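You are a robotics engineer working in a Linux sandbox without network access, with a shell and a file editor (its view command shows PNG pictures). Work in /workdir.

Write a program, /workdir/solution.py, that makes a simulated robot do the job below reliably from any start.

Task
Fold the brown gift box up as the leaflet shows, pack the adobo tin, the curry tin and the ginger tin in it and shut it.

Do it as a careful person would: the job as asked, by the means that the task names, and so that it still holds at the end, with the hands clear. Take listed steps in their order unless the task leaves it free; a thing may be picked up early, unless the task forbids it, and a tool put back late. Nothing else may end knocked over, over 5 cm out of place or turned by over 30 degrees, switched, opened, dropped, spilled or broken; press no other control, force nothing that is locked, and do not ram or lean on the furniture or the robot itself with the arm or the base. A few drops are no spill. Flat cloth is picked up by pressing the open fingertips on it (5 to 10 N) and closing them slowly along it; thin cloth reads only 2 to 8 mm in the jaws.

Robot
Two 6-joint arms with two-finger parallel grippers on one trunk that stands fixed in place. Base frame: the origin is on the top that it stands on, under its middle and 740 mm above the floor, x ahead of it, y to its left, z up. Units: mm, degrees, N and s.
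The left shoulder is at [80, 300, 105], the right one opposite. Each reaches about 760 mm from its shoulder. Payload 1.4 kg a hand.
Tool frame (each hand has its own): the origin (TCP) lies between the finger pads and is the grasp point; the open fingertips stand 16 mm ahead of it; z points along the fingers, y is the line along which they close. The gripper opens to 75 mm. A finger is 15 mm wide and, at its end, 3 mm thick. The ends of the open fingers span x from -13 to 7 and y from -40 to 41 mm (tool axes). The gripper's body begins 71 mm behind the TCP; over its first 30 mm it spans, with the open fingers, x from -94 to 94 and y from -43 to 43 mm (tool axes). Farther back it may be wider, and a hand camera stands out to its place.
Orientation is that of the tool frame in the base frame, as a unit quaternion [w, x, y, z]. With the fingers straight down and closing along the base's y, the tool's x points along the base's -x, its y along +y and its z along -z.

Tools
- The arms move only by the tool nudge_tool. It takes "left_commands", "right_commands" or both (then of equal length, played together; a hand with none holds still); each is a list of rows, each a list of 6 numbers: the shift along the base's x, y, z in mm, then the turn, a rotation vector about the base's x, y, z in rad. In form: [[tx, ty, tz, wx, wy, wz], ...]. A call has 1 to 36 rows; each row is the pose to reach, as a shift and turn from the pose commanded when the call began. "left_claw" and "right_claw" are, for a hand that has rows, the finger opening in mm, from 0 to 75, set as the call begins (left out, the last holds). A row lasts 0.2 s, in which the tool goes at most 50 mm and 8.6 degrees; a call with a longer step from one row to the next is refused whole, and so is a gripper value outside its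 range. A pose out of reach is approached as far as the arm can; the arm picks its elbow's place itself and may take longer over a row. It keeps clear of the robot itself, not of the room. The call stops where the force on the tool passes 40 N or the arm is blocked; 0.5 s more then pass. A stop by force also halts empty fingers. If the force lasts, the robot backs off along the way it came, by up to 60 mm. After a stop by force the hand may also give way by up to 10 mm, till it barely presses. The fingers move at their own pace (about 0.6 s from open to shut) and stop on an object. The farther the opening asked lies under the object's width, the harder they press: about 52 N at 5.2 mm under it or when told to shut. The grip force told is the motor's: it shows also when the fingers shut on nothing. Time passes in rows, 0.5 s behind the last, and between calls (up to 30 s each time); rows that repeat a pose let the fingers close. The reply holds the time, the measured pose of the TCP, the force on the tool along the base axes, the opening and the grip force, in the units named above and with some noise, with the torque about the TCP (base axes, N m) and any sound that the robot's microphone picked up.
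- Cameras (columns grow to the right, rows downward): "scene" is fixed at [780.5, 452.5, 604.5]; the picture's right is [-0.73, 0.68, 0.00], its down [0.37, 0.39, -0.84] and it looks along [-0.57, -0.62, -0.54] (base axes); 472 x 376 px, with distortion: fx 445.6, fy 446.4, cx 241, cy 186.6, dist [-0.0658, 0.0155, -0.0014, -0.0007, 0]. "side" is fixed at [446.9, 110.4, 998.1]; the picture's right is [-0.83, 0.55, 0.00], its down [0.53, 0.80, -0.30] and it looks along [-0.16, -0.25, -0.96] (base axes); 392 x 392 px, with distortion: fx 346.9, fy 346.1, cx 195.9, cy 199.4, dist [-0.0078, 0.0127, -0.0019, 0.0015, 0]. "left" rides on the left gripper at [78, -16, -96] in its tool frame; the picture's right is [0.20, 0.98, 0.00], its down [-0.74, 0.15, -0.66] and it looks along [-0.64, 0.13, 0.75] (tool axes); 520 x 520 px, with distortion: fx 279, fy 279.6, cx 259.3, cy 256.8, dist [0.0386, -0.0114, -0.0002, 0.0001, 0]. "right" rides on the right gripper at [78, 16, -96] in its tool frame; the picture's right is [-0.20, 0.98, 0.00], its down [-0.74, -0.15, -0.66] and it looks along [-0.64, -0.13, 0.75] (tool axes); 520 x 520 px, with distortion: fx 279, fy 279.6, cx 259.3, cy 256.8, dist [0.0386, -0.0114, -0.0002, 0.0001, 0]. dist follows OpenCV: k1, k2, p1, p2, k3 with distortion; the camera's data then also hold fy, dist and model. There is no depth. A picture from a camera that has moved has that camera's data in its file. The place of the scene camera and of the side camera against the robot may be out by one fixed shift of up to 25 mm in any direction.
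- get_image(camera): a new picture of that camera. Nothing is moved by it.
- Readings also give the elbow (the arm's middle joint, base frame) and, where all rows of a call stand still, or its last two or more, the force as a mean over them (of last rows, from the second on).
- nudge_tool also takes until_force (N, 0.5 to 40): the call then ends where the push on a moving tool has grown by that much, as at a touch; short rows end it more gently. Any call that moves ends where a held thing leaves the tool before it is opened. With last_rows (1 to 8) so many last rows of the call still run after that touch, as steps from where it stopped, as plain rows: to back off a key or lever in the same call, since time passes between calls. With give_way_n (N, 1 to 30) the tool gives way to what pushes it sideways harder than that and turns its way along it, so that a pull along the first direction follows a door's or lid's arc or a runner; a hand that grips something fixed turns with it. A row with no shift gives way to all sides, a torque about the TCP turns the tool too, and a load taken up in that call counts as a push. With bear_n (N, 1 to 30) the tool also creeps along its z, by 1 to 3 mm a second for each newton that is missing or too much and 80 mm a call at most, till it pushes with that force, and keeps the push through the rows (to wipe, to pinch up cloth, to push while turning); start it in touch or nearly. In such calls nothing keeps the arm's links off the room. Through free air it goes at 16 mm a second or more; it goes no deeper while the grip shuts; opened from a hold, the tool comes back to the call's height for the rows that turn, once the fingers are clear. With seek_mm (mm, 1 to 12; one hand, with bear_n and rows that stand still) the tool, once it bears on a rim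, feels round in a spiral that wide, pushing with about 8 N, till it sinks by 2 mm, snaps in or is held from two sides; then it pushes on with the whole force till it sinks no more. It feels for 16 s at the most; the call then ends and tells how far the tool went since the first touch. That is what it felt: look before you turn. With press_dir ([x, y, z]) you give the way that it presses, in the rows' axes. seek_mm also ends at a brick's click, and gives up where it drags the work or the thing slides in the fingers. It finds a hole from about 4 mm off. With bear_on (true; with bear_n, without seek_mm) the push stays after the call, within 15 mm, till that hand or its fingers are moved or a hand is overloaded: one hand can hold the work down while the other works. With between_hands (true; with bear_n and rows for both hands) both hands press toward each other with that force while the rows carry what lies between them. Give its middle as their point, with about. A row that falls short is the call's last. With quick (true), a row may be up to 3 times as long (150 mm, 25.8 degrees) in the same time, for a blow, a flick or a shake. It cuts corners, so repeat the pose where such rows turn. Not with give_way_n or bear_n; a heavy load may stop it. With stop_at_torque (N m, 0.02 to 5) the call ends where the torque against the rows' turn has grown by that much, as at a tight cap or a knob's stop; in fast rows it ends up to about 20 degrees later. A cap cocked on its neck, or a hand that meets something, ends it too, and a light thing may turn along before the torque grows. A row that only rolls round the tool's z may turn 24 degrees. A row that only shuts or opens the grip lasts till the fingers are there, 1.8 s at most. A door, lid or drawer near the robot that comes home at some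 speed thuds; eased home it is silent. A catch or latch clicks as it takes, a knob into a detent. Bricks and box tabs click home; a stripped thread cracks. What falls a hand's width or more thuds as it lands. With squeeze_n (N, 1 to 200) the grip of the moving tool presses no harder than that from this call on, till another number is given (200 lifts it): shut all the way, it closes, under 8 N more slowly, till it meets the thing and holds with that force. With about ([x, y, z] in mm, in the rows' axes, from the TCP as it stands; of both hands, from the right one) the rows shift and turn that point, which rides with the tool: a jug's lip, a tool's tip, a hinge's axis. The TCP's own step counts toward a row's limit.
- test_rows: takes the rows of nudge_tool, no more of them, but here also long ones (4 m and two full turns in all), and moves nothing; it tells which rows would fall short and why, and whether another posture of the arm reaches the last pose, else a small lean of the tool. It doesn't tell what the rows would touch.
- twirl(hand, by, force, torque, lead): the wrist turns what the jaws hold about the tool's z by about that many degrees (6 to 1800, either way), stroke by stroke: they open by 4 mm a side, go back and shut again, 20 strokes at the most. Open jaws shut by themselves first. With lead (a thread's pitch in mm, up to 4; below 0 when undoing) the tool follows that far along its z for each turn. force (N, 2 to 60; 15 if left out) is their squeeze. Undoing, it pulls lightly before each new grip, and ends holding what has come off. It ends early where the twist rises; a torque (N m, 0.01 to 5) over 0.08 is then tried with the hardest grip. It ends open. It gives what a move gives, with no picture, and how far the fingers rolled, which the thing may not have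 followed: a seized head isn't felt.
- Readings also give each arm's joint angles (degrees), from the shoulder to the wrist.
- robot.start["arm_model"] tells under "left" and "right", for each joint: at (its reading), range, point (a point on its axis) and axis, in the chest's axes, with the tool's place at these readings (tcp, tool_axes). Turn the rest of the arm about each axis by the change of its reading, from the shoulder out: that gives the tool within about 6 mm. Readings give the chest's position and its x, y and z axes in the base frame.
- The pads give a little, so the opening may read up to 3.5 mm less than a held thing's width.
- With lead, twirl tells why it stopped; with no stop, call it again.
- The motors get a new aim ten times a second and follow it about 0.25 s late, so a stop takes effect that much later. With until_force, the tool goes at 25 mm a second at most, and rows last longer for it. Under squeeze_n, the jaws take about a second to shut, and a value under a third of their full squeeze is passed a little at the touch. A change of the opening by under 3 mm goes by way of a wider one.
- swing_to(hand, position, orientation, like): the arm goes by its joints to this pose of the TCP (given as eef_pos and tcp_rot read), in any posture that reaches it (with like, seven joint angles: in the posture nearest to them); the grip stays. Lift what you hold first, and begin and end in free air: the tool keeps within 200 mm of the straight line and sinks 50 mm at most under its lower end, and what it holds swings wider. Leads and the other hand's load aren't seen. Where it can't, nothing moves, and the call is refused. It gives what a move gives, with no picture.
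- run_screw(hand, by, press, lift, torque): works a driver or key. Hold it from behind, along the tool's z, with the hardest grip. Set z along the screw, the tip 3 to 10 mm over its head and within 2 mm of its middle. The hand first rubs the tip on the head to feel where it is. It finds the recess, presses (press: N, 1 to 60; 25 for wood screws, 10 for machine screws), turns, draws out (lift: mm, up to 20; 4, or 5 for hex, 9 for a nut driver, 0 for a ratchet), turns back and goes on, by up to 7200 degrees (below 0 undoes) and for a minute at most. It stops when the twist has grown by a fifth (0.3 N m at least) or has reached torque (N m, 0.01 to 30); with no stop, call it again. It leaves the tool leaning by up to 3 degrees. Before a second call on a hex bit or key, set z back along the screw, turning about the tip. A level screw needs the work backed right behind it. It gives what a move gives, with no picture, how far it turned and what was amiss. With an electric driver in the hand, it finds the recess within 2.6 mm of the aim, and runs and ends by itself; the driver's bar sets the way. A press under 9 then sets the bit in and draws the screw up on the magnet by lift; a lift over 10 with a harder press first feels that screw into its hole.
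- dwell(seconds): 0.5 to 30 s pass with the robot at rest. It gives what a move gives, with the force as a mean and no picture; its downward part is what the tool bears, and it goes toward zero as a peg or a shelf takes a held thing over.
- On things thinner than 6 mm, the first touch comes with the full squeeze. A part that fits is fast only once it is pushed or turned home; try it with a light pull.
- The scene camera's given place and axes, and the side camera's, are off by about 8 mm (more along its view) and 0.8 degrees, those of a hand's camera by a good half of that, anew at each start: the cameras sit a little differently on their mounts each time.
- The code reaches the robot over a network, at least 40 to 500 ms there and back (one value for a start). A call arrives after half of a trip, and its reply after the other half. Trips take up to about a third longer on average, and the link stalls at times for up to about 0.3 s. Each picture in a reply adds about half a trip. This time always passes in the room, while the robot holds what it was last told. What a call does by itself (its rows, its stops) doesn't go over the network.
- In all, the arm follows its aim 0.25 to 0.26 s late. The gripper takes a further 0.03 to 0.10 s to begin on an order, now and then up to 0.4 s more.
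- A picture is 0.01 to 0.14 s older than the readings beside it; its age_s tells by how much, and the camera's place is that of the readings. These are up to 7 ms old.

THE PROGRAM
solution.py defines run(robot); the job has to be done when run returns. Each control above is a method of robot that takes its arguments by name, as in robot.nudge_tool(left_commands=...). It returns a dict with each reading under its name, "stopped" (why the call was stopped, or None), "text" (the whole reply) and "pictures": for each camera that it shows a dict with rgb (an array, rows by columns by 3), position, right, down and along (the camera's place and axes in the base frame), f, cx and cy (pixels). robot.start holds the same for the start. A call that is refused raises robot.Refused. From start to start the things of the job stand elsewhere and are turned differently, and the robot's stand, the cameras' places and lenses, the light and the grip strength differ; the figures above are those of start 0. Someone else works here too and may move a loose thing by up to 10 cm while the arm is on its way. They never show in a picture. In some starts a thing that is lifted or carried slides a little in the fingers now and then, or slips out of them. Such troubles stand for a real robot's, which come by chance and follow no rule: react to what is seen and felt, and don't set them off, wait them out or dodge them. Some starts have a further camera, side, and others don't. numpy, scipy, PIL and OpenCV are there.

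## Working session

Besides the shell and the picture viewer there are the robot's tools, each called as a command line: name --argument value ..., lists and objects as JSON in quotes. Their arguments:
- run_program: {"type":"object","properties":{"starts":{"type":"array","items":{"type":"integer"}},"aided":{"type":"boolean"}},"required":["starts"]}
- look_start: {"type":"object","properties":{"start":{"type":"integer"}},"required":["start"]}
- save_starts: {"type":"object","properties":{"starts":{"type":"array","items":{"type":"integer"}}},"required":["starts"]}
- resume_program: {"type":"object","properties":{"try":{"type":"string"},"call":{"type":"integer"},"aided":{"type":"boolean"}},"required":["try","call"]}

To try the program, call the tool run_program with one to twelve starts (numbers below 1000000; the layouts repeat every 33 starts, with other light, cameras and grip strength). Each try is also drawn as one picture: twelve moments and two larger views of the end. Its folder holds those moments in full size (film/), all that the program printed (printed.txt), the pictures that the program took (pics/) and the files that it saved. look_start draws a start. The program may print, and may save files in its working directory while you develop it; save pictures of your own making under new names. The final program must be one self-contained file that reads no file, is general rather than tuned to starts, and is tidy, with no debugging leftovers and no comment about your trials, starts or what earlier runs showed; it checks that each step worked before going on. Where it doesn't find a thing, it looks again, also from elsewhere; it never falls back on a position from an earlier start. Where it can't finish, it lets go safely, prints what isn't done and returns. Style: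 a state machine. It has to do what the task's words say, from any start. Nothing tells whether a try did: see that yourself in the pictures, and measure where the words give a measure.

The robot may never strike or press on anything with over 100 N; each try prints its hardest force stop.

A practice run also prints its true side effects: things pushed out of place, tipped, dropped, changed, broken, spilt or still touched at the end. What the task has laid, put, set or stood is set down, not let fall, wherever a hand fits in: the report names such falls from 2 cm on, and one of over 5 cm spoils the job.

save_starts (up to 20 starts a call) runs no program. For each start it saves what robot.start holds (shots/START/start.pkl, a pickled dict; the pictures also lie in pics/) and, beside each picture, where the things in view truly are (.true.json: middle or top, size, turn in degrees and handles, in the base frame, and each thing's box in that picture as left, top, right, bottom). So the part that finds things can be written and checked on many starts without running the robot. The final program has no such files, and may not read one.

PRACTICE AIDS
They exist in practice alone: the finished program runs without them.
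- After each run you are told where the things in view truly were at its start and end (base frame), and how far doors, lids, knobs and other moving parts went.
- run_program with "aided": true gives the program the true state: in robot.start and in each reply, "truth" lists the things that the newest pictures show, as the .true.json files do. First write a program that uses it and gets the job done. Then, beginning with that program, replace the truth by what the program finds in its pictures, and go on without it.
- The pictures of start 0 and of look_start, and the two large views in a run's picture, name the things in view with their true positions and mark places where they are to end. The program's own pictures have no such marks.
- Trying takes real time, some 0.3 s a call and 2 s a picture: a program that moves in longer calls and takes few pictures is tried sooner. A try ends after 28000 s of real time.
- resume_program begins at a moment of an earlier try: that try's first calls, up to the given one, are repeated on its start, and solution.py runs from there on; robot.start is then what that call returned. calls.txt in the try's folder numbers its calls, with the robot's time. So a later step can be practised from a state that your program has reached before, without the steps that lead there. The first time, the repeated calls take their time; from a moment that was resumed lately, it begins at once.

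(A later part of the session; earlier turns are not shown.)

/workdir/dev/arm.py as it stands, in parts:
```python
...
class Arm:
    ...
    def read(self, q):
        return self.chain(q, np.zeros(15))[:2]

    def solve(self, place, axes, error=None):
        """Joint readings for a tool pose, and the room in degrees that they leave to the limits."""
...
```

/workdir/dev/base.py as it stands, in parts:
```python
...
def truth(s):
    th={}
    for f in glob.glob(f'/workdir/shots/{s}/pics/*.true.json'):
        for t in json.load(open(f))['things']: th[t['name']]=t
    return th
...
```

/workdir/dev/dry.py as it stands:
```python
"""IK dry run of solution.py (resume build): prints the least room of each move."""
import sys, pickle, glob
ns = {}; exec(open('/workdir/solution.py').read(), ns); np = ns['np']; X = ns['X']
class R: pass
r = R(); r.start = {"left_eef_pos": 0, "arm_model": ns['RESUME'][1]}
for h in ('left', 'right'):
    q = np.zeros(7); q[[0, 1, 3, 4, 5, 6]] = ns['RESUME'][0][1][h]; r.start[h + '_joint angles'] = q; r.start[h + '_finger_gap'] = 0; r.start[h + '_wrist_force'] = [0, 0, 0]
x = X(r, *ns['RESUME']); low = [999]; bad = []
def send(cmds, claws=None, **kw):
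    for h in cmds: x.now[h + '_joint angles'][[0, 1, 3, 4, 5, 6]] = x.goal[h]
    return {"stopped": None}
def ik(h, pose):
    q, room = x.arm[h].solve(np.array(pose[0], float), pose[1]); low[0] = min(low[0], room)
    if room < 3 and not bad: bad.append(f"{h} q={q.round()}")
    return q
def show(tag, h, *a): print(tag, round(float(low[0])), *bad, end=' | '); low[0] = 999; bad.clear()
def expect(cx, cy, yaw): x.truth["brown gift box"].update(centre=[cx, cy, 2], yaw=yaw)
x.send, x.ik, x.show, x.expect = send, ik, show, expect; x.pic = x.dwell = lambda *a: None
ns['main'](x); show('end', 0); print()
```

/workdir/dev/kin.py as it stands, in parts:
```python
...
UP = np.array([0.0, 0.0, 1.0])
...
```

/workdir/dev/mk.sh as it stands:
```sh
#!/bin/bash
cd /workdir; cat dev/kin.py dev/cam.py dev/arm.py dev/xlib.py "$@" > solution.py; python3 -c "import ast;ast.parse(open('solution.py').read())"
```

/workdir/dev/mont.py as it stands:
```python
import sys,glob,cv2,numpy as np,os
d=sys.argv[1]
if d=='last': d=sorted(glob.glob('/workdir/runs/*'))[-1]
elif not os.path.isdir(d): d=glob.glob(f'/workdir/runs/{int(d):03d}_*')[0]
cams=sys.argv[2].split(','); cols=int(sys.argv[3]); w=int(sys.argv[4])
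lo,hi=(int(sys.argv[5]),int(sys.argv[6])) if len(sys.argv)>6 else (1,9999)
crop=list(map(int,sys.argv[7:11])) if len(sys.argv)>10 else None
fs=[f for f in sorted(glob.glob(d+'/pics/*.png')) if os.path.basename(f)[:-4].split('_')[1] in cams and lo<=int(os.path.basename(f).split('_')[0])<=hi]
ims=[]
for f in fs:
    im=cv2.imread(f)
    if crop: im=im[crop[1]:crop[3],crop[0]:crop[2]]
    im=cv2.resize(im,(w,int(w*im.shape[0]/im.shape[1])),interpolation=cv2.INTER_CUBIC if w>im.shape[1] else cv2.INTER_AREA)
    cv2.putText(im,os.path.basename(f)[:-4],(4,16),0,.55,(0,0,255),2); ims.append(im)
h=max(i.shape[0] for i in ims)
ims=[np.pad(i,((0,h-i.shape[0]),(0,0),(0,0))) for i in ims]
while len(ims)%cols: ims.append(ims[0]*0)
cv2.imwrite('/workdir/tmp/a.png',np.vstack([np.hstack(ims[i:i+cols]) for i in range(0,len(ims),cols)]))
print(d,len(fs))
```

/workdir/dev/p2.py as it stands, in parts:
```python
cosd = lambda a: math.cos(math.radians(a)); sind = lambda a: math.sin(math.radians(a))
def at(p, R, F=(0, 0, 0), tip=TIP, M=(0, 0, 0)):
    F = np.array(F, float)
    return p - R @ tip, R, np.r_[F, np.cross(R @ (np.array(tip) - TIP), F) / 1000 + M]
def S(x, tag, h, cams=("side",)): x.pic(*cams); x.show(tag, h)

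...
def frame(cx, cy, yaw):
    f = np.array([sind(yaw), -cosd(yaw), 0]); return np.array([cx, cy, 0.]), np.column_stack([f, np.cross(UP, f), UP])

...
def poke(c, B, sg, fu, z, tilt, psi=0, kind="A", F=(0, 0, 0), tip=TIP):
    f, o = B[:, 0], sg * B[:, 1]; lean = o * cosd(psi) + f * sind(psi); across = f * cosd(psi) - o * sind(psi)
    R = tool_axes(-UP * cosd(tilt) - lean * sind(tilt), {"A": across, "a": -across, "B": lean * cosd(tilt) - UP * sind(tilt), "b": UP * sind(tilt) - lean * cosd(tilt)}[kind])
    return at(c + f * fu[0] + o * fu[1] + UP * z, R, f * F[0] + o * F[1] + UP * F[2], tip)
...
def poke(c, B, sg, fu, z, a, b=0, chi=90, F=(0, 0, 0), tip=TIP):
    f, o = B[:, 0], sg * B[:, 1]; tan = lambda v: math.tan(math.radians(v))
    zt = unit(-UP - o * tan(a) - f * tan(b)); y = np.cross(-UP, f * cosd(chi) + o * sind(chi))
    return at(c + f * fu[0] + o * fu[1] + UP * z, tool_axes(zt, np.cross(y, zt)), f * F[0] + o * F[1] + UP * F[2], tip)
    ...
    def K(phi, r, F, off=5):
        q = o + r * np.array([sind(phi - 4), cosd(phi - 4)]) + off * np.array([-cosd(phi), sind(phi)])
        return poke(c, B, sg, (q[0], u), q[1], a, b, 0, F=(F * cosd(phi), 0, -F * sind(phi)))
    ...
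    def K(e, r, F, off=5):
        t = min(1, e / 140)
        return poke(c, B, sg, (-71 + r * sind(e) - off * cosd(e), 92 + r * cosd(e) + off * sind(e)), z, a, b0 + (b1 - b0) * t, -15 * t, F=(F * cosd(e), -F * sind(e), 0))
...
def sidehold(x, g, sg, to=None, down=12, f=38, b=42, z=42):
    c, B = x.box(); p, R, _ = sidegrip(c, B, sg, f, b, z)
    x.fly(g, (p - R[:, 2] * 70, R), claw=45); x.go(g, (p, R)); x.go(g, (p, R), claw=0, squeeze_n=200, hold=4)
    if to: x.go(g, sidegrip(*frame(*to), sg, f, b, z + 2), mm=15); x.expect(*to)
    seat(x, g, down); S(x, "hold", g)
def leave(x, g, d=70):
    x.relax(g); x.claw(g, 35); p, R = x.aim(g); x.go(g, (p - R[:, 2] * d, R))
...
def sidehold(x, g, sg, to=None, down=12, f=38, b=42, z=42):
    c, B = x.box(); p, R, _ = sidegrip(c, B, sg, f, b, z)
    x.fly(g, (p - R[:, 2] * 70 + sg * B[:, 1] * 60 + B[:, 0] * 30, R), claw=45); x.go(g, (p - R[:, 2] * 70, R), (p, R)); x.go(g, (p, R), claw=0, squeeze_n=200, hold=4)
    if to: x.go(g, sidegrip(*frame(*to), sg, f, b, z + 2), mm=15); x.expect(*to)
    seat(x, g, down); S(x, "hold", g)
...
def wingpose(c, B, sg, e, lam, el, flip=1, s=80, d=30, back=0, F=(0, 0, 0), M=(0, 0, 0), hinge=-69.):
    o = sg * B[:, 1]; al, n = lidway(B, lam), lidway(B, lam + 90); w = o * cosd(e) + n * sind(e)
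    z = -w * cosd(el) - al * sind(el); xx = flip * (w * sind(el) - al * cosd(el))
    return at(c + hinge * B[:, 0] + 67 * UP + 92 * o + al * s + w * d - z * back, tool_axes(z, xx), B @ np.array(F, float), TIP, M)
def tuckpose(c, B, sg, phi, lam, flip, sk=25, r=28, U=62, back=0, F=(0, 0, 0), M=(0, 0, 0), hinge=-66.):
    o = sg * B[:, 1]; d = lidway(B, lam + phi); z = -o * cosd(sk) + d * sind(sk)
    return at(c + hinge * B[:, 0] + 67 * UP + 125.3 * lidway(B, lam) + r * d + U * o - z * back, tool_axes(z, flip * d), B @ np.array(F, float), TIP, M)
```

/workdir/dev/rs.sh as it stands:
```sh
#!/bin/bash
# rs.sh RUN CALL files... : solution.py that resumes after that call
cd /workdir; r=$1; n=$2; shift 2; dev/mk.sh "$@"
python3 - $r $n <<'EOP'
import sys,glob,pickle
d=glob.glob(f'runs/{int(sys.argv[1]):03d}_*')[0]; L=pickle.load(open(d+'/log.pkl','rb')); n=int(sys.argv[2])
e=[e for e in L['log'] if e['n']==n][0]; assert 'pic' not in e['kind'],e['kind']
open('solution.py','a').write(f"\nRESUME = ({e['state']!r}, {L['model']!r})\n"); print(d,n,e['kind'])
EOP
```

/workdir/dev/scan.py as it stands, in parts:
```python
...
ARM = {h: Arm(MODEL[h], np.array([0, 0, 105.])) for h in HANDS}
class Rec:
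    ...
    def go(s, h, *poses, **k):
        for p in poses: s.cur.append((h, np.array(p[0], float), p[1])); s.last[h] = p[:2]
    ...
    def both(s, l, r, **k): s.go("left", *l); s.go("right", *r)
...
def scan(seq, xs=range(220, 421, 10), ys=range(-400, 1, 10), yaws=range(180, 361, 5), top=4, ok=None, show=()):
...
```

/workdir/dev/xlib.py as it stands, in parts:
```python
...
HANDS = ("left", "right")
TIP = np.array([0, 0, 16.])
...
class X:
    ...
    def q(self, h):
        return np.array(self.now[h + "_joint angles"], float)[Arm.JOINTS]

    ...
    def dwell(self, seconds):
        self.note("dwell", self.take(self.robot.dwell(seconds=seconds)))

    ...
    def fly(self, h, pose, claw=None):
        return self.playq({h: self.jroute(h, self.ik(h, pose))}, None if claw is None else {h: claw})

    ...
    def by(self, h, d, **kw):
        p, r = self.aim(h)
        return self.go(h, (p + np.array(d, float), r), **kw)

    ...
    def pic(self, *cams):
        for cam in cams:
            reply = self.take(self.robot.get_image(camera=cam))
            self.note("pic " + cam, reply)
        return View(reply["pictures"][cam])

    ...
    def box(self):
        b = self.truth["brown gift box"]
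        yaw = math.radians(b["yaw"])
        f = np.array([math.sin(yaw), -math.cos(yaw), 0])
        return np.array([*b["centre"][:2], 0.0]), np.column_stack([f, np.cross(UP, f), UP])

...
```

```bash
cd /workdir; cat > tmp/s13.py <<'EOF'
exec(open('/workdir/dev/scan.py').read())
for st in ((330,-160,265),(330,0,270),(360,-160,250)):
  c,B=frame(*st); print(st)
  for h,sg in (('right',1),('left',-1)):
    for el in (30,45,60,75):
      out=[]
      for e,l in ((0,-5),(50,-5),(97,-5),(97,20),(97,45)):
        p,R,_=wingpose(c,B,sg,e,l,el,1); q,room=ARM[h].solve(p,R); j=np.argmin(np.minimum(q-ARM[h].limits[:,0],ARM[h].limits[:,1]-q))
        out.append(f"{room:4.0f} J{j+1}={q[j]:4.0f}")
      print(h,el,' | '.join(out))
EOF
python3 tmp/s13.py
```

```text
(330, -160, 265)
right 30  -17 J4= 105 |   47 J3= 128 |   43 J3= 132 |   10 J3= 165 | -113 J4=-201
right 45   -9 J4=  97 |   39 J4=  49 |   44 J4=  44 |   26 J3= 149 |   -9 J3= 184
right 60   -5 J4=  93 |   24 J4=  64 |   27 J4=  61 |   40 J3= 135 |    8 J3= 167
right 75   -4 J4=  92 |   10 J4=  78 |   11 J4=  77 |   40 J4=  48 |   22 J3= 153
left 30   34 J5=  36 |   68 J3= 107 |   40 J4=  48 |   17 J5= 161 |  -44 J4=-132
left 45   20 J4=  68 |   50 J4=  38 |   18 J4=  70 |   30 J5= 148 |   11 J5= 167
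left 60  -25 J4=  96 |   20 J4=  68 |  -27 J4=  96 |   39 J4=  49 |   21 J5= 157
left 75  -87 J4= 103 |  -60 J4=  99 |  -88 J4= 103 |   23 J4=  65 |   35 J5= 143
(330, 0, 270)
right 30   20 J4=  68 |   47 J3= 128 |   44 J5= 134 |   20 J5= 158 |  -70 J4=-158
right 45   14 J4=  74 |   51 J4=  37 |   36 J4=  52 |   34 J5= 144 |   13 J5= 165
right 60    6 J4=  82 |   30 J4=  58 |   20 J4=  68 |   49 J5= 129 |   23 J5= 155
right 75   -4 J4=  92 |    8 J4=  80 |    3 J4=  85 |   36 J4=  52 |   39 J5= 139
left 30   20 J4=  68 |   48 J3= 127 |   44 J5= 134 |   20 J5= 158 |  -70 J4=-158
left 45   14 J4=  74 |   51 J4=  37 |   36 J4=  52 |   34 J5= 144 |   13 J5= 165
left 60    6 J4=  82 |   30 J4=  58 |   20 J4=  68 |   49 J5= 129 |   23 J5= 155
left 75   -4 J4=  92 |    8 J4=  80 |    3 J4=  85 |   36 J4=  52 |   39 J5= 139
(360, -160, 250)
right 30    3 J4=  85 |   41 J3= 134 |   47 J5= 131 |   19 J3= 156 | -102 J4=-190
right 45    5 J4=  83 |   45 J4=  43 |   38 J4=  50 |   34 J3= 141 |   -1 J3= 176
right 60    4 J4=  84 |   28 J4=  60 |   24 J4=  64 |   46 J3= 129 |   18 J3= 157
right 75    0 J4=  88 |   12 J4=  76 |   10 J4=  78 |   36 J4=  52 |   29 J3= 146
left 30  -71 J4=  94 |   68 J5=  70 |   54 J5= 124 |   40 J5= 138 |  -18 J4=-106
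left 45 -112 J4=  98 |   40 J4=  48 |   22 J4=  61 |   48 J5= 130 |   22 J4= -66
left 60 -153 J4= 101 |  -43 J4=  85 |  -66 J4=  88 |   56 J4=  32 |   43 J5= 135
left 75 -194 J4= 104 | -145 J4=  97 | -155 J4=  98 |   30 J4=  58 |   53 J5= 125
```

```bash
cd /workdir; cat > tmp/s12.py <<'EOF'
exec(open('/workdir/dev/scan.py').read())
xs=range(280,381,10); ys=range(-300,1,10); yaws=range(220,320,5)
for lam in (40,48):
  res={}
  for h,sg in (('right',1),('left',-1)):
      for el in (35,40,45,50,55,60,65,70,75,80):
          flip=1
          def seq(x):
            c,B=x.box()
            x.go(h, wingpose(c,B,sg,25,-5,el,flip,d=70,s=85), *[wingpose(c,B,sg,e,-5,el,flip) for e in (25,60,97)], *[wingpose(c,B,sg,97,l,el,flip) for l in (15,30,lam)], wingpose(c,B,sg,97,lam,el,flip,s=105,d=40))
          G,m=scan(seq,xs,ys,yaws,top=0); res[h,sg,el,flip]=m
  for ymax in (0,-100,-150,-200):
      A=[(k,v) for k,v in res.items() if k[0]=='right']; Bq=[(k,v) for k,v in res.items() if k[0]=='left']
      a=np.array([v for k,v in A]); b=np.array([v for k,v in Bq]); m=np.minimum(a.max(0),b.max(0)); m[G[:,1]>ymax]=-99
      for i in np.argsort(-m)[:9:4]: print(lam,ymax,G[i],int(m[i]),A[a[:,i].argmax()][0],Bq[b[:,i].argmax()][0])
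EOF
time python3 tmp/s12.py
```

```text
40 0 [380.   0. 270.] 23 ('right', 1, 50, 1) ('left', -1, 50, 1)
40 0 [380. -30. 265.] 22 ('right', 1, 55, 1) ('left', -1, 45, 1)
40 0 [370. -40. 265.] 22 ('right', 1, 55, 1) ('left', -1, 50, 1)
40 -100 [ 380. -120.  255.] 20 ('right', 1, 55, 1) ('left', -1, 45, 1)
40 -100 [ 380. -110.  255.] 19 ('right', 1, 55, 1) ('left', -1, 45, 1)
40 -100 [ 380. -100.  260.] 19 ('right', 1, 55, 1) ('left', -1, 45, 1)
40 -150 [ 370. -150.  250.] 16 ('right', 1, 55, 1) ('left', -1, 40, 1)
40 -150 [ 370. -150.  255.] 16 ('right', 1, 55, 1) ('left', -1, 40, 1)
40 -150 [ 380. -160.  255.] 15 ('right', 1, 55, 1) ('left', -1, 40, 1)
40 -200 [ 370. -200.  250.] 7 ('right', 1, 65, 1) ('left', -1, 35, 1)
40 -200 [ 360. -200.  250.] 6 ('right', 1, 70, 1) ('left', -1, 35, 1)
40 -200 [ 370. -210.  250.] 5 ('right', 1, 70, 1) ('left', -1, 35, 1)
48 0 [380.   0. 270.] 21 ('right', 1, 55, 1) ('left', -1, 55, 1)
48 0 [370. -10. 270.] 18 ('right', 1, 55, 1) ('left', -1, 55, 1)
48 0 [360. -10. 270.] 17 ('right', 1, 55, 1) ('left', -1, 60, 1)
48 -100 [ 370. -100.  260.] 15 ('right', 1, 60, 1) ('left', -1, 50, 1)
48 -100 [ 350. -100.  255.] 14 ('right', 1, 65, 1) ('left', -1, 50, 1)
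48 -100 [ 360. -130.  255.] 14 ('right', 1, 60, 1) ('left', -1, 50, 1)
48 -150 [ 330. -150.  250.] 11 ('right', 1, 65, 1) ('left', -1, 50, 1)
48 -150 [ 360. -150.  255.] 10 ('right', 1, 60, 1) ('left', -1, 45, 1)
48 -150 [ 350. -160.  250.] 9 ('right', 1, 65, 1) ('left', -1, 45, 1)
48 -200 [ 360. -200.  250.] 0 ('right', 1, 80, 1) ('left', -1, 40, 1)
48 -200 [ 370. -200.  255.] -2 ('right', 1, 75, 1) ('left', -1, 40, 1)
48 -200 [ 360. -200.  260.] -5 ('right', 1, 80, 1) ('left', -1, 40, 1)
real	0m2.562s
user	0m2.417s
sys	0m0.084s
```

```bash
cd /workdir; sed -i 's/z = -o \* cosd(sk) + d \* sind(sk)/z = -o * cosd(sk) + d * sind(sk)/' dev/p2.py; cat > tmp/s13.py <<'EOF'
exec(open('/workdir/dev/scan.py').read())
for st in ((350,-150,252),(350,-150,280)):
  c,B=frame(*st); print(st)
  for h,sg in (('right',1),('left',-1)):
   for flip in (1,-1):
    for sk in (-20,0,20,35):
      out=[]
      for phi,l in ((0,45),(25,48),(50,50),(75,55),(105,60),(105,70)):
        p,R,_=tuckpose(c,B,sg,phi,l,flip,sk); q,room=ARM[h].solve(p,R); j=np.argmin(np.minimum(q-ARM[h].limits[:,0],ARM[h].limits[:,1]-q))
        out.append(f"{room:4.0f} J{j+1}={q[j]:4.0f}")
      print(h,flip,sk,' | '.join(out))
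EOF
python3 tmp/s13.py
```

```text
(350, -150, 252)
right 1 -20   15 J5=  17 |    6 J3= 169 |  -19 J4=-107 |  -95 J4=-183 | -120 J4=-208 | -130 J4=-218
right 1 0  -27 J4= 115 |  -27 J4= 115 |  -28 J4= 116 |  -26 J4= 114 |  -47 J6=-165 |  -57 J6=-175
right 1 20  -61 J4= 149 |  -45 J4= 133 |  -28 J4= 116 |   -3 J4=  91 |   17 J5=  19 |   18 J5=  20
right 1 35  -66 J4= 154 |  -51 J4= 139 |  -33 J4= 121 |   -7 J4=  95 |   26 J4=  62 |   34 J5=  36
right -1 -20   23 J5=  25 |    3 J3= 172 |  -35 J2=-123 | -127 J4=-215 | -119 J4=-207 | -122 J4=-210
right -1 0  -38 J4= 126 |  -27 J4= 115 |  -15 J4= 103 |   -3 J4=  91 |   -0 J4=  88 |    2 J5=   4
right -1 20  -54 J4= 142 |  -36 J4= 124 |  -19 J4= 107 |    2 J4=  86 |   20 J5=  22 |   19 J5=  21
right -1 35  -55 J4= 143 |  -40 J4= 128 |  -24 J4= 112 |   -3 J4=  91 |   26 J4=  62 |   29 J3= 146
left 1 -20    9 J6= 109 |   20 J6=  98 |   12 J4= -76 |  -17 J4=-105 |  -41 J4=-129 |  -50 J4=-138
left 1 0  -17 J6= 135 |   11 J6= 107 |   11 J5=  13 |   12 J5=  14 |   12 J5=  14 |   12 J5=  14
left 1 20  -54 J4=-142 | -112 J4= 200 |  -55 J4= 143 |   11 J5=  13 |   20 J5=  22 |   23 J5=  25
left 1 35  -55 J4=-143 | -106 J4= 194 | -103 J4= 156 |  -31 J4= 119 |   32 J4=  56 |   37 J5=  39
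left -1 -20   37 J5=  39 |   31 J3= 144 |    2 J4= -86 |  -32 J4=-120 |  -47 J4=-135 |  -51 J4=-139
left -1 0   13 J5=  15 |   14 J5=  16 |   15 J5=  17 |  -12 J6=-130 |  -47 J6=-165 |  -57 J6=-175
left -1 20  -67 J4=-155 |  -86 J4= 174 |  -28 J4= 116 |  -15 J6= 133 |  -12 J6= 130 |  -10 J6= 128
left -1 35 -106 J4= 194 |  -84 J4= 172 |  -53 J4= 141 |   -7 J4=  95 |    2 J6= 116 |    1 J6= 117
(350, -150, 280)
right 1 -20  -11 J4=  99 |  -20 J4= 108 |  -44 J4= 132 |  -55 J4= 143 |  -56 J4= 144 |  -51 J4= 139
right 1 0  -42 J4= 130 |  -42 J4= 130 |  -43 J4= 131 |  -41 J4= 129 |  -47 J6=-165 |  -57 J6=-175
right 1 20  -60 J4= 148 |  -55 J4= 143 |  -48 J4= 136 |  -35 J4= 123 |  -20 J4= 108 |  -22 J6=-140
right 1 35  -68 J4= 156 |  -62 J4= 150 |  -52 J4= 140 |  -34 J4= 122 |  -10 J4=  98 |   -1 J6=-119
right -1 -20  -53 J6= 171 |  -23 J4= 111 |  -26 J4= 114 |  -32 J4= 120 |  -43 J4= 131 |  -43 J4= 131
right -1 0  -46 J4= 134 |  -37 J4= 125 |  -29 J4= 117 |  -22 J4= 110 |  -22 J4= 110 |  -19 J4= 107
right -1 20  -58 J4= 146 |  -47 J4= 135 |  -36 J4= 124 |  -22 J4= 110 |   -8 J4=  96 |   -1 J4=  89
right -1 35  -64 J4= 152 |  -53 J4= 141 |  -41 J4= 129 |  -24 J4= 112 |   -3 J4=  91 |    8 J4=  80
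left 1 -20  -11 J6= 129 |   13 J6= 105 |    8 J4= -80 |  -15 J4=-103 |  -31 J4=-119 |  -37 J4=-125
left 1 0  -17 J6= 135 |   11 J6= 107 |   19 J4= -69 |   18 J4= -70 |   16 J4= -72 |   10 J4= -78
left 1 20  -34 J6= 152 |    1 J6= 117 |   26 J5=  28 |   35 J5=  37 |   46 J3= 129 |   41 J3= 134
left 1 35  -55 J6= 173 |  -22 J6= 140 |   11 J5=  13 |   28 J5=  30 |   54 J5=  56 |   57 J3= 118
left -1 -20   41 J3= 134 |   29 J3= 146 |    3 J4= -85 |  -28 J4=-116 |  -40 J4=-128 |  -47 J6=-165
left -1 0   30 J3= 145 |   23 J4= -65 |   11 J4= -77 |  -12 J6=-130 |  -47 J6=-165 |  -57 J6=-175
left -1 20   -8 J4= -96 |    5 J4= -83 |   14 J6=-104 |  -25 J6=-143 |  -61 J6=-179 |  -54 J6= 172
left -1 35  -42 J4=-130 |  -22 J4=-110 |   -0 J6=-118 |  -47 J6=-165 |  -51 J6= 169 |  -46 J6= 164
```

```bash
cd /workdir; cat > tmp/s12.py <<'EOF'
exec(open('/workdir/dev/scan.py').read())
xs=range(280,381,10); ys=range(-220,-149,10); yaws=range(240,300,5)
lam=45
res={}
for h,sg in (('right',1),('left',-1)):
    for el in (35,40,45,50,55,60,65,70,75,80):
        def seq(x):
            c,B=x.box(); flip=1
            x.go(h, wingpose(c,B,sg,25,-5,el,flip,d=70,s=85), *[wingpose(c,B,sg,e,-5,el,flip) for e in (25,60,97)], *[wingpose(c,B,sg,97,l,el,flip) for l in (15,30,lam)], wingpose(c,B,sg,97,lam,el,flip,s=105,d=40))
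        G,m=scan(seq,xs,ys,yaws,top=0); res[h,el]=m
A=[(k,v) for k,v in res.items() if k[0]=='right']; Bq=[(k,v) for k,v in res.items() if k[0]=='left']
a=np.array([v for k,v in A]); b=np.array([v for k,v in Bq]); mw=np.minimum(a.max(0),b.max(0))
for sk in (10,15):
 for p0 in (25,35,45):
  def seq(x):
    c,B=x.box(); x.go('left',tuckpose(c,B,-1,p0,45,1,sk,34,70,back=70),*[tuckpose(c,B,-1,p,l,1,sk,34,70) for p,l in ((p0,45),(60,48),(90,52),(108,60),(100,71))],tuckpose(c,B,-1,95,71,1,sk,34,70,back=50))
  G,m=scan(seq,xs,ys,yaws,top=0)
  i=m.argmax(); j=np.minimum(m,mw).argmax(); print(sk,p0,G[i],int(m[i]),'| both',G[j],int(m[j]),int(mw[j]),A[a[:,j].argmax()][0],Bq[b[:,j].argmax()][0])
EOF
time python3 tmp/s12.py
```

```text
10 25 [ 330. -220.  295.] 7 | both [ 360. -150.  275.] 0 0 ('right', 65) ('left', 50)
10 35 [ 370. -220.  285.] 16 | both [ 380. -150.  270.] 9 5 ('right', 55) ('left', 45)
10 45 [ 370. -220.  275.] 26 | both [ 380. -150.  270.] 9 5 ('right', 55) ('left', 45)
15 25 [ 370. -220.  295.] 5 | both [ 330. -160.  275.] -5 -3 ('right', 80) ('left', 50)
15 35 [ 370. -220.  285.] 15 | both [ 370. -160.  270.] 2 1 ('right', 60) ('left', 45)
15 45 [ 380. -220.  280.] 26 | both [ 380. -150.  270.] 4 5 ('right', 55) ('left', 45)
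real	0m0.908s
user	0m0.785s
sys	0m0.113s
```

```bash
cd /workdir; cat >> dev/p2.py <<'EOF'
def wings(x, elL=45, elR=60, lam=45, to=None, e1=98):
    c, B = x.box(); EL = {"left": elL, "right": elR}; SG = {"left": -1, "right": 1}; y0 = x.truth["brown gift box"]["yaw"] % 360
    def W(h, e, l, cB=None, **k): return wingpose(*(cB or (c, B)), SG[h], e, l, EL[h], **k)
    def two(f, ts, **k): return x.both([f("left", t) for t in ts], [f("right", t) for t in ts], mm=40, deg=8, **k)
    def pre(h, d, s=85):
        p, R, F = W(h, 25, -5); return p + W(h, 0, -5, d=d, s=s)[0] - W(h, 25, -5)[0] + W(h, 25, -5)[1] @ TIP - W(h, 0, -5)[1] @ TIP * 1 + (W(h, 0, -5)[1] - R) @ TIP * 0, R, F
    def pre(h, d, s, off):
        R = W(h, 25, -5)[1]; p, R0, _ = W(h, 0, -5, d=d, s=s); return at(p + R0 @ TIP + B[:, 0] * off, R)
    for h in HANDS: x.fly(h, pre(h, 90, 95, 12)[:2], claw=70)
    two(lambda h, t: pre(h, 90 - 60 * t, 95 - 15 * t, 12 - 4 * t), np.linspace(0, 1, 5)[1:]); S(x, "at wings", "left", ("side", "scene", "left", "right"))
    two(lambda h, t: W(h, 22, -5), [0, 0, 0, 0], claws={"left": 0, "right": 0}, squeeze_n=200); S(x, "gripped", "left", ("side", "scene"))
    two(lambda h, e: W(h, e, -5), np.linspace(22, e1, 16)[1:]); S(x, "folded", "left", ("side", "scene", "left", "right"))
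    st = lambda t: frame(*(np.array([c[0], c[1], y0]) * (1 - t) + np.array(to) * t)) if to else (c, B)
    two(lambda h, l: W(h, e1, l, st(max(0, (l - 10) / (lam - 10))), hinge=-69 + 3 * min(1, (l + 5) / 20), F=(0, 0, -1.5)), np.linspace(-5, lam, 13)[1:]); S(x, "lid down", "left", ("side", "scene", "left", "right"))
    if to: x.expect(*to)
    cB = st(1)
    two(lambda h, t: W(h, 95, lam, cB, hinge=-66), [0, 0, 0], claws={"left": 16, "right": 16})
    two(lambda h, t: W(h, 95, lam, cB, hinge=-66, back=45 * t), [.3, .6, 1]); S(x, "released", "left", ("side", "scene"))
    two(lambda h, t: at(W(h, 95, lam, cB, hinge=-66, back=45)[0] + W(h, 95, lam, cB)[1] @ TIP + (UP * 20 + SG[h] * cB[1][:, 1] * 60) * t, W(h, 95, lam, cB)[1]), [.3, .6, 1]); S(x, "away", "left", ("side", "scene"))
def lidangle(x): return x.truth["lid"]["now"] + x.truth["back wall"]["now"] - 90
def tuck(x, h, sg, lam0, p0=40, to=None, sk=13):
    c, B = x.box(); y0 = x.truth["brown gift box"]["yaw"] % 360
    st = lambda t: frame(*(np.array([c[0], c[1], y0]) * (1 - t) + np.array(to) * t)) if to else (c, B)
    T = lambda phi, lam, t=0, **k: tuckpose(*st(t), sg, phi, lam, 1, sk, **{"r": 33, "U": 68, **k})
    R = T(p0, lam0)[1]; tip = T(0, lam0, hinge=-68); tip = tip[0] + tip[1] @ TIP; o = sg * B[:, 1]
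    x.fly(h, at(tip + o * 90, R)[:2], claw=60); x.go(h, at(tip, R)); S(x, "at flap", h, ("side", "scene", h))
    x.go(h, T(p0, lam0), claw=0, squeeze_n=200, mm=6, hold=4); S(x, "flap grip", h, ("side", "scene"))
    x.go(h, T(60, lam0 + 2, .3), T(90, lam0 + 6, .7), T(108, 58, 1)); S(x, "flap bent", h, ("side", "scene", h))
    x.go(h, T(105, 65, 1), T(99, 71, 1), mm=6); S(x, "flap in", h, ("side", "scene", h))
    x.go(h, T(93, 71, 1), claw=12); x.go(h, T(93, 71, 1, back=60), mm=10); S(x, "flap free", h, ("side", "scene", h))
    if to: x.expect(*to)
def press(x, h, sg):
    c, B = x.box(); K = lambda *a, **k: poke(c, B, sg, *a, **k)
    x.by(h, UP * 80); x.fly(h, K((30, 20), 150, 25, 10)[:2], claw=0); x.go(h, K((35, 10), 110, 25, 10), K((40, 10), 69, 25, 10, F=(0, 0, -4)), K((40, 10), 66, 25, 10, F=(0, 0, -12)), mm=8); S(x, "pressed", h, ("side", "scene", h))
    x.go(h, K((40, 10), 72, 25, 10), K((40, 30), 150, 25, 10)); S(x, "shut", h, ("side", "scene", h))
EOF
cat > dev/e39.py <<'EOF'
def main(x):
    x.pic("side"); N = "right"; F = "left"
    sidehold(x, F, -1, (360, -150, 252), f=17, b=25, z=25, down=3); x.expect(360, -150, 252); leave(x, F); x.by(F, [-20, 60, 20]); S(x, "left", F)
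    c, B = x.box(); x.fly(N, poke(c, B, 1, (-50, 190), 150, 35, 5, 90)[:2])
    wings(x, to=(365, -150, 266))
    tuck(x, F, -1, 43, to=(365, -165, 280))
    press(x, F, -1)
    x.dwell(20); S(x, "later", F, ("side", "scene", F))
EOF
dev/rs.sh 67 343 dev/p2.py dev/e39.py; python3 dev/dry.py
```

```text
runs/067_start24 343 nudge
hold 26 | left 36 | at wings 8 | gripped 14 | folded 23 | lid down 10 | released 9 | away 8 | at flap -22 left q=[  20.   36.  119. -109.    3.  140.] | flap grip 12 | flap bent 14 | flap in 37 | flap free 29 | pressed -6 left q=[ 61.  54.  16.  82.  90. -18.] | shut 10 | later 999 | end 999 | 
```

```bash
cd /workdir; sed -i 's/x.fly(h, at(tip + o \* 90, R)\[:2\], claw=60); x.go(h, at(tip, R))/x.fly(h, at(tip + o * 55, R)[:2], claw=60); x.go(h, at(tip, R))/; s/R = T(p0, lam0)\[1\]; tip/R = tuckpose(c, B, sg, p0, lam0, 1, 5)[1]; tip/; s/K((30, 20), 150, 25, 10)/K((30, 20), 150, 40, 15)/; s/K((40, 30), 150, 25, 10)/K((40, 30), 150, 40, 15)/; s/, 25, 10\(, F=\|)\)/, 35, 15\1/g' dev/p2.py; tail -5 dev/p2.py | cut -c1-250; dev/rs.sh 67 343 dev/p2.py dev/e39.py; python3 dev/dry.py
```

```text
    if to: x.expect(*to)
def press(x, h, sg):
    c, B = x.box(); K = lambda *a, **k: poke(c, B, sg, *a, **k)
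    x.by(h, UP * 80); x.fly(h, K((30, 20), 150, 40, 15)[:2], claw=0); x.go(h, K((35, 10), 110, 35, 15), K((40, 10), 69, 35, 15, F=(0, 0, -4)), K((40, 10), 66, 35, 15, F=(0, 0, -12)), mm=8); S(x, "pressed", h, ("side", "scene", h))
    x.go(h, K((40, 10), 72, 35, 15), K((40, 30), 150, 40, 15)); S(x, "shut", h, ("side", "scene", h))
runs/067_start24 343 nudge
hold 26 | left 36 | at wings 8 | gripped 14 | folded 23 | lid down 10 | released 9 | away 8 | at flap 13 | flap grip 13 | flap bent 14 | flap in 37 | flap free 29 | pressed 31 | shut 50 | later 999 | end 999 | 
```

resume_program --try "067_start24" --call 343 --aided true

```text
start 24: the program ran to its end; ended at 811 s after 77 calls; force stops 0; side effects: none; picture: runs/069_start24/film.png
truly, at the start (base frame, mm): brown gift box middle [325.0, 6.0, 2.0], turned 112.0 degrees; adobo tin middle [277.0, 308.0, 17.0], turned 20.0 degrees; brown gift box inside top [321.0, 4.0, 3.0], turned 112.0 degrees; curry tin middle [234.0, 385.0, 17.0], turned 29.0 degrees; ginger tin middle [192.0, 462.0, 17.0], turned 38.0 degrees; brown gift box left inner wall middle [401.0, -187.0, 2.0], turned to 0.0 degrees (shut 90.0, open 0.0); brown gift box left wall top middle [388.0, -154.0, 2.0], turned to 0.0 degrees (shut 90.0, open 0.0); brown gift box left outer wall middle [375.0, -121.0, 2.0], turned to 0.0 degrees (shut 90.0, open 0.0); brown gift box left back ear middle [284.0, -149.0, 2.0], turned to 0.0 degrees (shut 90.0, open 0.0); brown gift box left front ear middle [461.0, -79.0, 2.0], turned to -0.0 degrees (shut 90.0, open 0.0); white tin board middle [234.0, 385.0, 4.0], turned 29.0 degrees; brown gift box left lid wing middle [189.0, -173.0, 2.0], turned to 0.0 degrees (shut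 90.0, open 0.0); brown gift box back wall middle [235.0, -30.0, 2.0], turned to -0.0 degrees (shut 90.0, open 0.0); brown gift box front wall middle [414.0, 41.0, 2.0], turned to 0.0 degrees (shut 90.0, open 0.0); brown gift box lid middle [147.0, -65.0, 2.0], turned to -0.0 degrees (shut 90.0, open 0.0); brown gift box tuck flap middle [62.0, -99.0, 2.0], turned to -0.0 degrees (shut 90.0, open 0.0)
truly, at the end (base frame, mm): brown gift box middle [370.0, -158.0, 2.0], turned -99.0 degrees; adobo tin middle [348.0, -204.0, 12.0], turned -137.0 degrees; brown gift box inside top [374.0, -159.0, 3.0], turned -99.0 degrees; curry tin middle [379.0, -155.0, 12.0], turned -160.0 degrees; ginger tin middle [364.0, -103.0, 12.0], turned -163.0 degrees; brown gift box tuck flap middle [389.0, -161.0, 214.0], turned to -1.0 degrees (shut 90.0, open 0.0); brown gift box lid middle [414.0, -165.0, 126.0], turned to 15.5 degrees (shut 90.0, open 0.0); brown gift box left lid wing middle [412.0, -57.0, 122.0], turned to 54.8 degrees (shut 90.0, open 0.0); brown gift box right lid wing middle [379.0, -267.0, 122.0], turned to 54.4 degrees (shut 90.0, open 0.0); brown gift box left wall top middle [385.0, -59.0, 67.0], turned to 84.4 degrees (shut 90.0, open 0.0); brown gift box right wall top middle [354.0, -257.0, 67.0], turned to 88.3 degrees (shut 90.0, open 0.0); brown gift box right front ear middle [316.0, -251.0, 35.0], turned to 89.7 degrees (shut 90.0, open 0.0); brown gift box right outer wall middle [354.0, -260.0, 34.0], turned to 89.6 degrees (shut 90.0, open 0.0); brown gift box front wall middle [303.0, -148.0, 34.0], turned to 84.3 degrees (shut 90.0, open 0.0); brown gift box right inner wall middle [355.0, -253.0, 35.0], turned to 91.0 degrees (shut 90.0,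 open 0.0); brown gift box left outer wall middle [386.0, -56.0, 34.0], turned to 89.6 degrees (shut 90.0, open 0.0)
truly, parts that move: brown gift box left inner wall turns from 90 (shut) to 0 (open) degrees: 0 at the start, 0 to 95 on the way, 94.9 at the end; brown gift box left wall top turns from 90 (shut) to 0 (open) degrees: 0 at the start, 0 to 85.8 on the way, 84.4 at the end; brown gift box left outer wall turns from 90 (shut) to 0 (open) degrees: 0 at the start, 0 to 90 on the way, 89.6 at the end; brown gift box left back ear turns from 90 (shut) to 0 (open) degrees: 0 at the start, 0 to 89.6 on the way, 89.6 at the end; brown gift box left front ear turns from 90 (shut) to 0 (open) degrees: -0 at the start, -0 to 89.5 on the way, 89.5 at the end; brown gift box left lid wing turns from 90 (shut) to 0 (open) degrees: 0 at the start, 0 to 97.3 on the way, 54.8 at the end; brown gift box back wall turns from 90 (shut) to 0 (open) degrees: -0 at the start, -0 to 91.2 on the way, 91 at the end; brown gift box front wall turns from 90 (shut) to 0 (open) degrees: 0 at the start, 0 to 84.3 on the way, 84.3 at the end
.2] rot=[-0.  1. -1.] gap=2 box 360,-152,2 y-107 t0 bw=85 fw=84 lbe=90 lfe=90 liw=95 llw=96 low=90 lwt=85 rbe=90 rfe=90 riw=91 rlw=98 row=90 rwt=88 tf=-14
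377 lid down l tip=[ 18.5 -88.2 102.1] err=[-0.8  5.7 -0.4] rot=[-1. -0. -2.] gap=2 box 369,-157,2 y-96 t0 bw=91 fw=84 lbe=90 lfe=90 liw=95 llw=97 low=90 lwt=84 l=43 rbe=90 rfe=90 riw=91 rlw=97 row=90 rwt=88 tf=-13
381 released l tip=[ 64.6 -90.9 101.2] err=[ 0.  -0.9 -1.3] rot=[-0. -0. -0.] gap=16 box 371,-155,2 y-95 t0 bw=91 fw=84 lbe=90 lfe=90 liw=95 llw=72 low=90 lwt=84 l=18 rbe=90 rfe=90 riw=91 rlw=55 row=90 rwt=88 tf=1
384 away l tip=[  65.3 -148.4  121.4] err=[-0.3  1.7 -1.1] rot=[-0.  0. -0.] gap=16 box 371,-155,2 y-95 t0 bw=91 fw=84 lbe=90 lfe=90 liw=95 llw=72 low=90 lwt=84 l=18 rbe=90 rfe=90 riw=91 rlw=55 row=90 rwt=88 tf=1
390 at flap l tip=[ 69.  -67.8 180.9] err=[ 0.7 -0.1 -1.9] rot=[0. 0. 0.] gap=60 box 387,-166,2 y-104 t0 bw=91 fw=84 lbe=90 lfe=90 liw=95 llw=53 low=90 lwt=84 l=16 rbe=90 rfe=90 riw=91 rlw=55 row=90 rwt=88 tf=1
393 flap grip l tip=[ 80.6 -69.6 161.2] err=[-0.5 -0.8 -1.5] rot=[-0. -0.  0.] gap=0 box 387,-169,2 y-104 t0 bw=91 fw=84 lbe=90 lfe=90 liw=95 llw=57 low=90 lwt=84 l=16 rbe=90 rfe=90 riw=91 rlw=55 row=90 rwt=88 tf=1
397 flap bent l tip=[ 96.2 -40.7  98.2] err=[ 0.5 -1.5 -3.2] rot=[-0. -1. -0.] gap=0 box 388,-169,2 y-105 t0 bw=91 fw=84 lbe=90 lfe=90 liw=95 llw=55 low=90 lwt=84 l=16 rbe=90 rfe=90 riw=91 rlw=55 row=90 rwt=88 tf=1
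401 flap in l tip=[106.3 -36.2  72.2] err=[ 1.5 -1.3 -3.1] rot=[-0. -1.  0.] gap=0 box 388,-169,2 y-105 t0 bw=91 fw=84 lbe=90 lfe=90 liw=95 llw=55 low=90 lwt=84 l=16 rbe=90 rfe=90 riw=91 rlw=55 row=90 rwt=88 tf=1
406 flap free l tip=[129.1 -87.4  88.7] err=[-0.   0.7 -0.4] rot=[0. 0. 0.] gap=12 box 388,-169,2 y-105 t0 bw=91 fw=84 lbe=90 lfe=90 liw=95 llw=55 low=90 lwt=84 l=16 rbe=90 rfe=90 riw=91 rlw=55 row=90 rwt=88 tf=1
412 pressed l tip=[ 42.3 -40.7  10.5] err=[ 24.1 -34.4 -55.5] rot=[-9. -8.  2.] gap=0 box 369,-158,2 y-99 t0 bw=91 fw=84 lbe=90 lfe=90 liw=95 llw=55 low=90 lwt=84 l=11 rbe=90 rfe=90 riw=91 rlw=54 row=90 rwt=88 tf=1
416 shut l tip=[ 15.6 -25.5 146.5] err=[-1.5  0.5 -3.5] rot=[-0. -0. -0.] gap=0 box 370,-158,2 y-99 t0 bw=91 fw=84 lbe=90 lfe=90 liw=95 llw=55 low=90 lwt=84 l=16 rbe=90 rfe=90 riw=91 rlw=54 row=90 rwt=88 tf=-1
420 later l tip=[ 14.5 -26.9 149.5] err=[-2.6 -0.9 -0.5] rot=[-0.  0. -0.] gap=0 box 370,-158,2 y-99 t0 bw=91 fw=84 lbe=90 lfe=90 liw=95 llw=55 low=90 lwt=84 l=16 rbe=90 rfe=90 riw=91 rlw=54 row=90 rwt=88 tf=-1
```

```bash
cd /workdir
cat >> dev/p2.py <<'EOF'
def lidtip(c, B, sg, lam, a=40, b=10, chi=90, s=90, U=45, off=0, F=0):
    p = -66 * np.array([1, 0]) + s * np.array([sind(lam), cosd(lam)]) + (2.5 + off) * np.array([-cosd(lam), sind(lam)])
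    return poke(c, B, sg, (p[0], U), 67 + p[1], a, b, chi, F=(0, 0, -F))
EOF
cat > tmp/s13.py <<'EOF'
exec(open('/workdir/dev/scan.py').read())
for st in ((365,-150,262),(365,-155,275)):
  c,B=frame(*st); print(st)
  for a,b,chi in ((40,10,90),(30,10,90),(30,20,90),(45,20,90),(40,10,45),(20,15,90),(40,15,60)):
      out=[]
      for l,off in ((45,40),(45,0),(60,0),(90,0)):
        p,R,_=lidtip(c,B,1,l,a,b,chi,off=off); q,room=ARM['right'].solve(p,R); j=np.argmin(np.minimum(q-ARM['right'].limits[:,0],ARM['right'].limits[:,1]-q))
        out.append(f"{room:4.0f} J{j+1}={q[j]:4.0f}")
      print(a,b,chi,' | '.join(out))
  for sk in (5,13):
      out=[]
      for phi,l in ((0,58),(15,58),(25,58),(50,58),(75,58),(108,58),(100,71)):
        p,R,_=tuckpose(c,B,-1,phi,l,1,sk,33,68); q,room=ARM['left'].solve(p,R); j=np.argmin(np.minimum(q-ARM['left'].limits[:,0],ARM['left'].limits[:,1]-q))
        out.append(f"{room:4.0f} J{j+1}={q[j]:4.0f}")
      print(sk,' | '.join(out))
EOF
python3 tmp/s13.py; python3 dev/mont.py last side,scene,left,right 5 1500 3 22; head -4 runs/069_start24/printed.txt | cut -c1-100
```

```text
(365, -150, 262)
40 10 90   25 J4=  63 |   32 J4=  56 |   36 J4=  52 |   47 J3= 128
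30 10 90   22 J4=  66 |   29 J4=  59 |   33 J4=  55 |   44 J4=  44
30 20 90   33 J4=  55 |   39 J4=  49 |   43 J4=  45 |   42 J3= 133
45 20 90   37 J4=  51 |   43 J4=  45 |   47 J4=  41 |   38 J3= 137
40 10 45   23 J4=  65 |   31 J4=  57 |   35 J4=  53 |   46 J4=  42
20 15 90   24 J4=  64 |   31 J4=  57 |   35 J4=  53 |   45 J4=  43
40 15 60   29 J4=  59 |   36 J4=  52 |   40 J4=  48 |   46 J3= 129
5  -11 J6= 129 |    7 J6= 111 |   17 J5=  19 |   18 J5=  20 |   19 J5=  21 |   23 J5=  25 |   24 J5=  26
13  -30 J6= 148 |   -6 J6= 124 |    9 J5=  11 |   10 J5=  12 |   16 J5=  18 |   24 J5=  26 |   26 J5=  28
(365, -155, 275)
40 10 90   12 J4=  76 |   19 J4=  69 |   24 J4=  64 |   32 J6= -86
30 10 90   14 J4=  74 |   21 J4=  67 |   25 J4=  63 |   35 J4=  53
30 20 90   27 J4=  61 |   33 J4=  55 |   37 J4=  51 |   44 J6= -74
45 20 90   24 J4=  64 |   30 J4=  58 |   33 J4=  55 |   36 J6= -82
40 10 45   10 J4=  78 |   18 J4=  70 |   23 J4=  65 |   33 J4=  55
20 15 90   20 J4=  68 |   27 J4=  61 |   31 J4=  57 |   41 J4=  47
40 15 60   18 J4=  70 |   24 J4=  64 |   29 J4=  59 |   39 J4=  49
5   -7 J6= 125 |    9 J6= 109 |   15 J4= -73 |   23 J4= -65 |   28 J4= -60 |   32 J4= -56 |   24 J4= -64
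13  -14 J6= 132 |    5 J6= 113 |   15 J4= -73 |   28 J5=  30 |   32 J5=  34 |   42 J5=  44 |   39 J3= 136
351 hold l tip=[  19.  -102.2   23.6] err=[ 2.3 -3.2  2. ] rot=[-1. -0.  0.] gap=8 box 360,-149,2 y-
356 left l tip=[  88.4 -153.4  106.1] err=[ 2.6 -1.1 -1.2] rot=[ 0. -0. -0.] gap=34 box 360,-149,2 y
364 at wings l tip=[ -65.9 -121.9  150.1] err=[2.1 0.1 3.4] rot=[ 0.  0. -0.] gap=69 box 360,-149,2 
367 gripped l tip=[ -67.7 -121.1  150.2] err=[0.5 0.  2.6] rot=[ 1.  0. -0.] gap=2 box 358,-151,2 y-Traceback (most recent call last):
  File "/workdir/dev/mont.py", line 15, in <module>
    h=max(i.shape[0] for i in ims)
ValueError: max() iterable argument is empty
```

View /workdir/tmp/a.png

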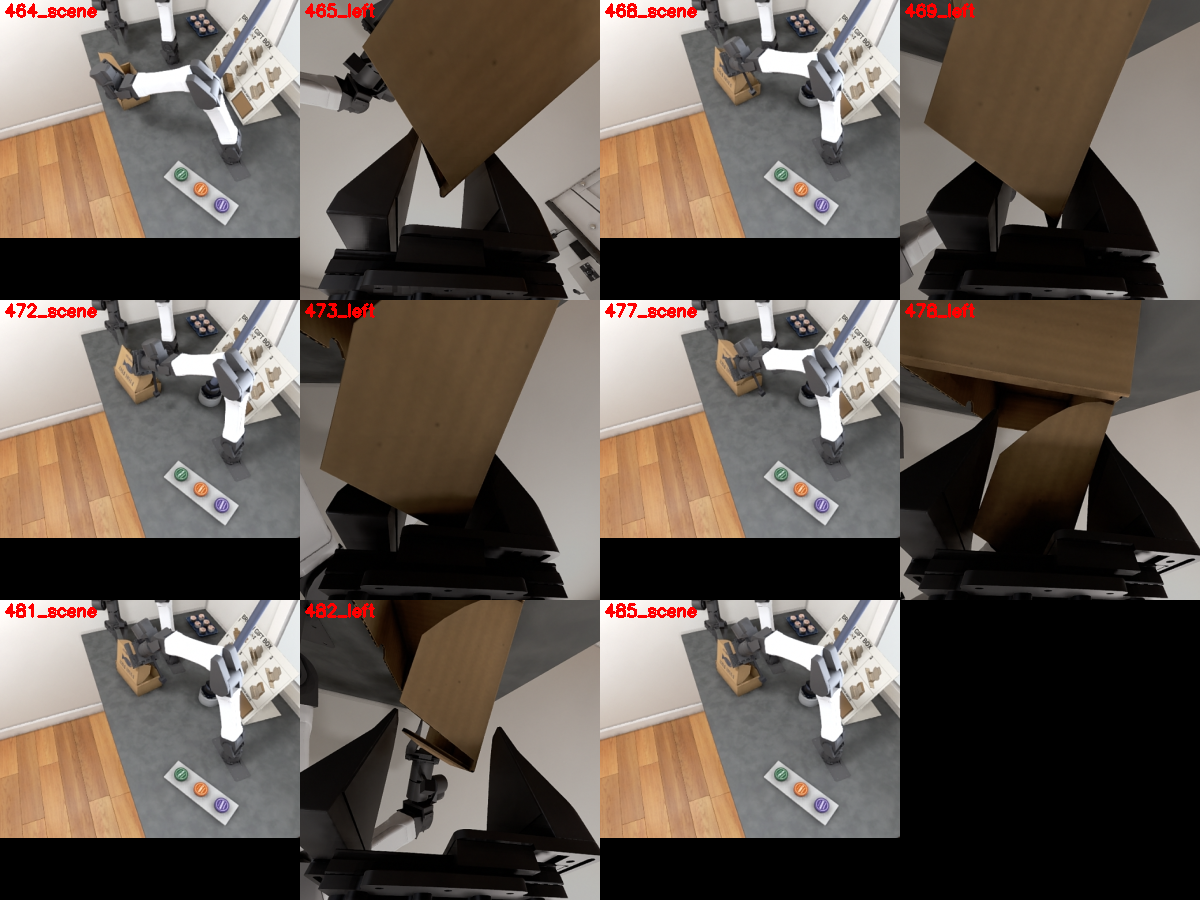

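```bash
cd /workdir; cat dev/mont.py | head -20; ls runs/069_start24/pics | grep png | head -30 | tr '\n' ' '; n=$(ls runs/069_start24/pics | head -1 | cut -d_ -f1); python3 dev/mont.py last side,scene,left,right 4 400 $((n+20)) $((n+35))
```

```text
import sys,glob,cv2,numpy as np,os
d=sys.argv[1]
if d=='last': d=sorted(glob.glob('/workdir/runs/*'))[-1]
elif not os.path.isdir(d): d=glob.glob(f'/workdir/runs/{int(d):03d}_*')[0]
cams=sys.argv[2].split(','); cols=int(sys.argv[3]); w=int(sys.argv[4])
lo,hi=(int(sys.argv[5]),int(sys.argv[6])) if len(sys.argv)>6 else (1,9999)
crop=list(map(int,sys.argv[7:11])) if len(sys.argv)>10 else None
fs=[f for f in sorted(glob.glob(d+'/pics/*.png')) if os.path.basename(f)[:-4].split('_')[1] in cams and lo<=int(os.path.basename(f).split('_')[0])<=hi]
ims=[]
for f in fs:
    im=cv2.imread(f)
    if crop: im=im[crop[1]:crop[3],crop[0]:crop[2]]
    im=cv2.resize(im,(w,int(w*im.shape[0]/im.shape[1])),interpolation=cv2.INTER_CUBIC if w>im.shape[1] else cv2.INTER_AREA)
    cv2.putText(im,os.path.basename(f)[:-4],(4,16),0,.55,(0,0,255),2); ims.append(im)
h=max(i.shape[0] for i in ims)
ims=[np.pad(i,((0,h-i.shape[0]),(0,0),(0,0))) for i in ims]
while len(ims)%cols: ims.append(ims[0]*0)
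cv2.imwrite('/workdir/tmp/a.png',np.vstack([np.hstack(ims[i:i+cols]) for i in range(0,len(ims),cols)]))
print(d,len(fs))
405_side.png 412_side.png 417_side.png 423_side.png 424_scene.png 425_left.png 426_right.png 428_side.png 429_scene.png 431_side.png 432_scene.png 433_left.png 434_right.png 436_side.png 437_scene.png 438_left.png 439_right.png 442_side.png 443_scene.png 445_side.png 446_scene.png 450_side.png 451_scene.png 452_left.png 454_side.png 455_scene.png 457_side.png 458_scene.png 459_left.png 461_side.png /workdir/runs/069_start24 12
```

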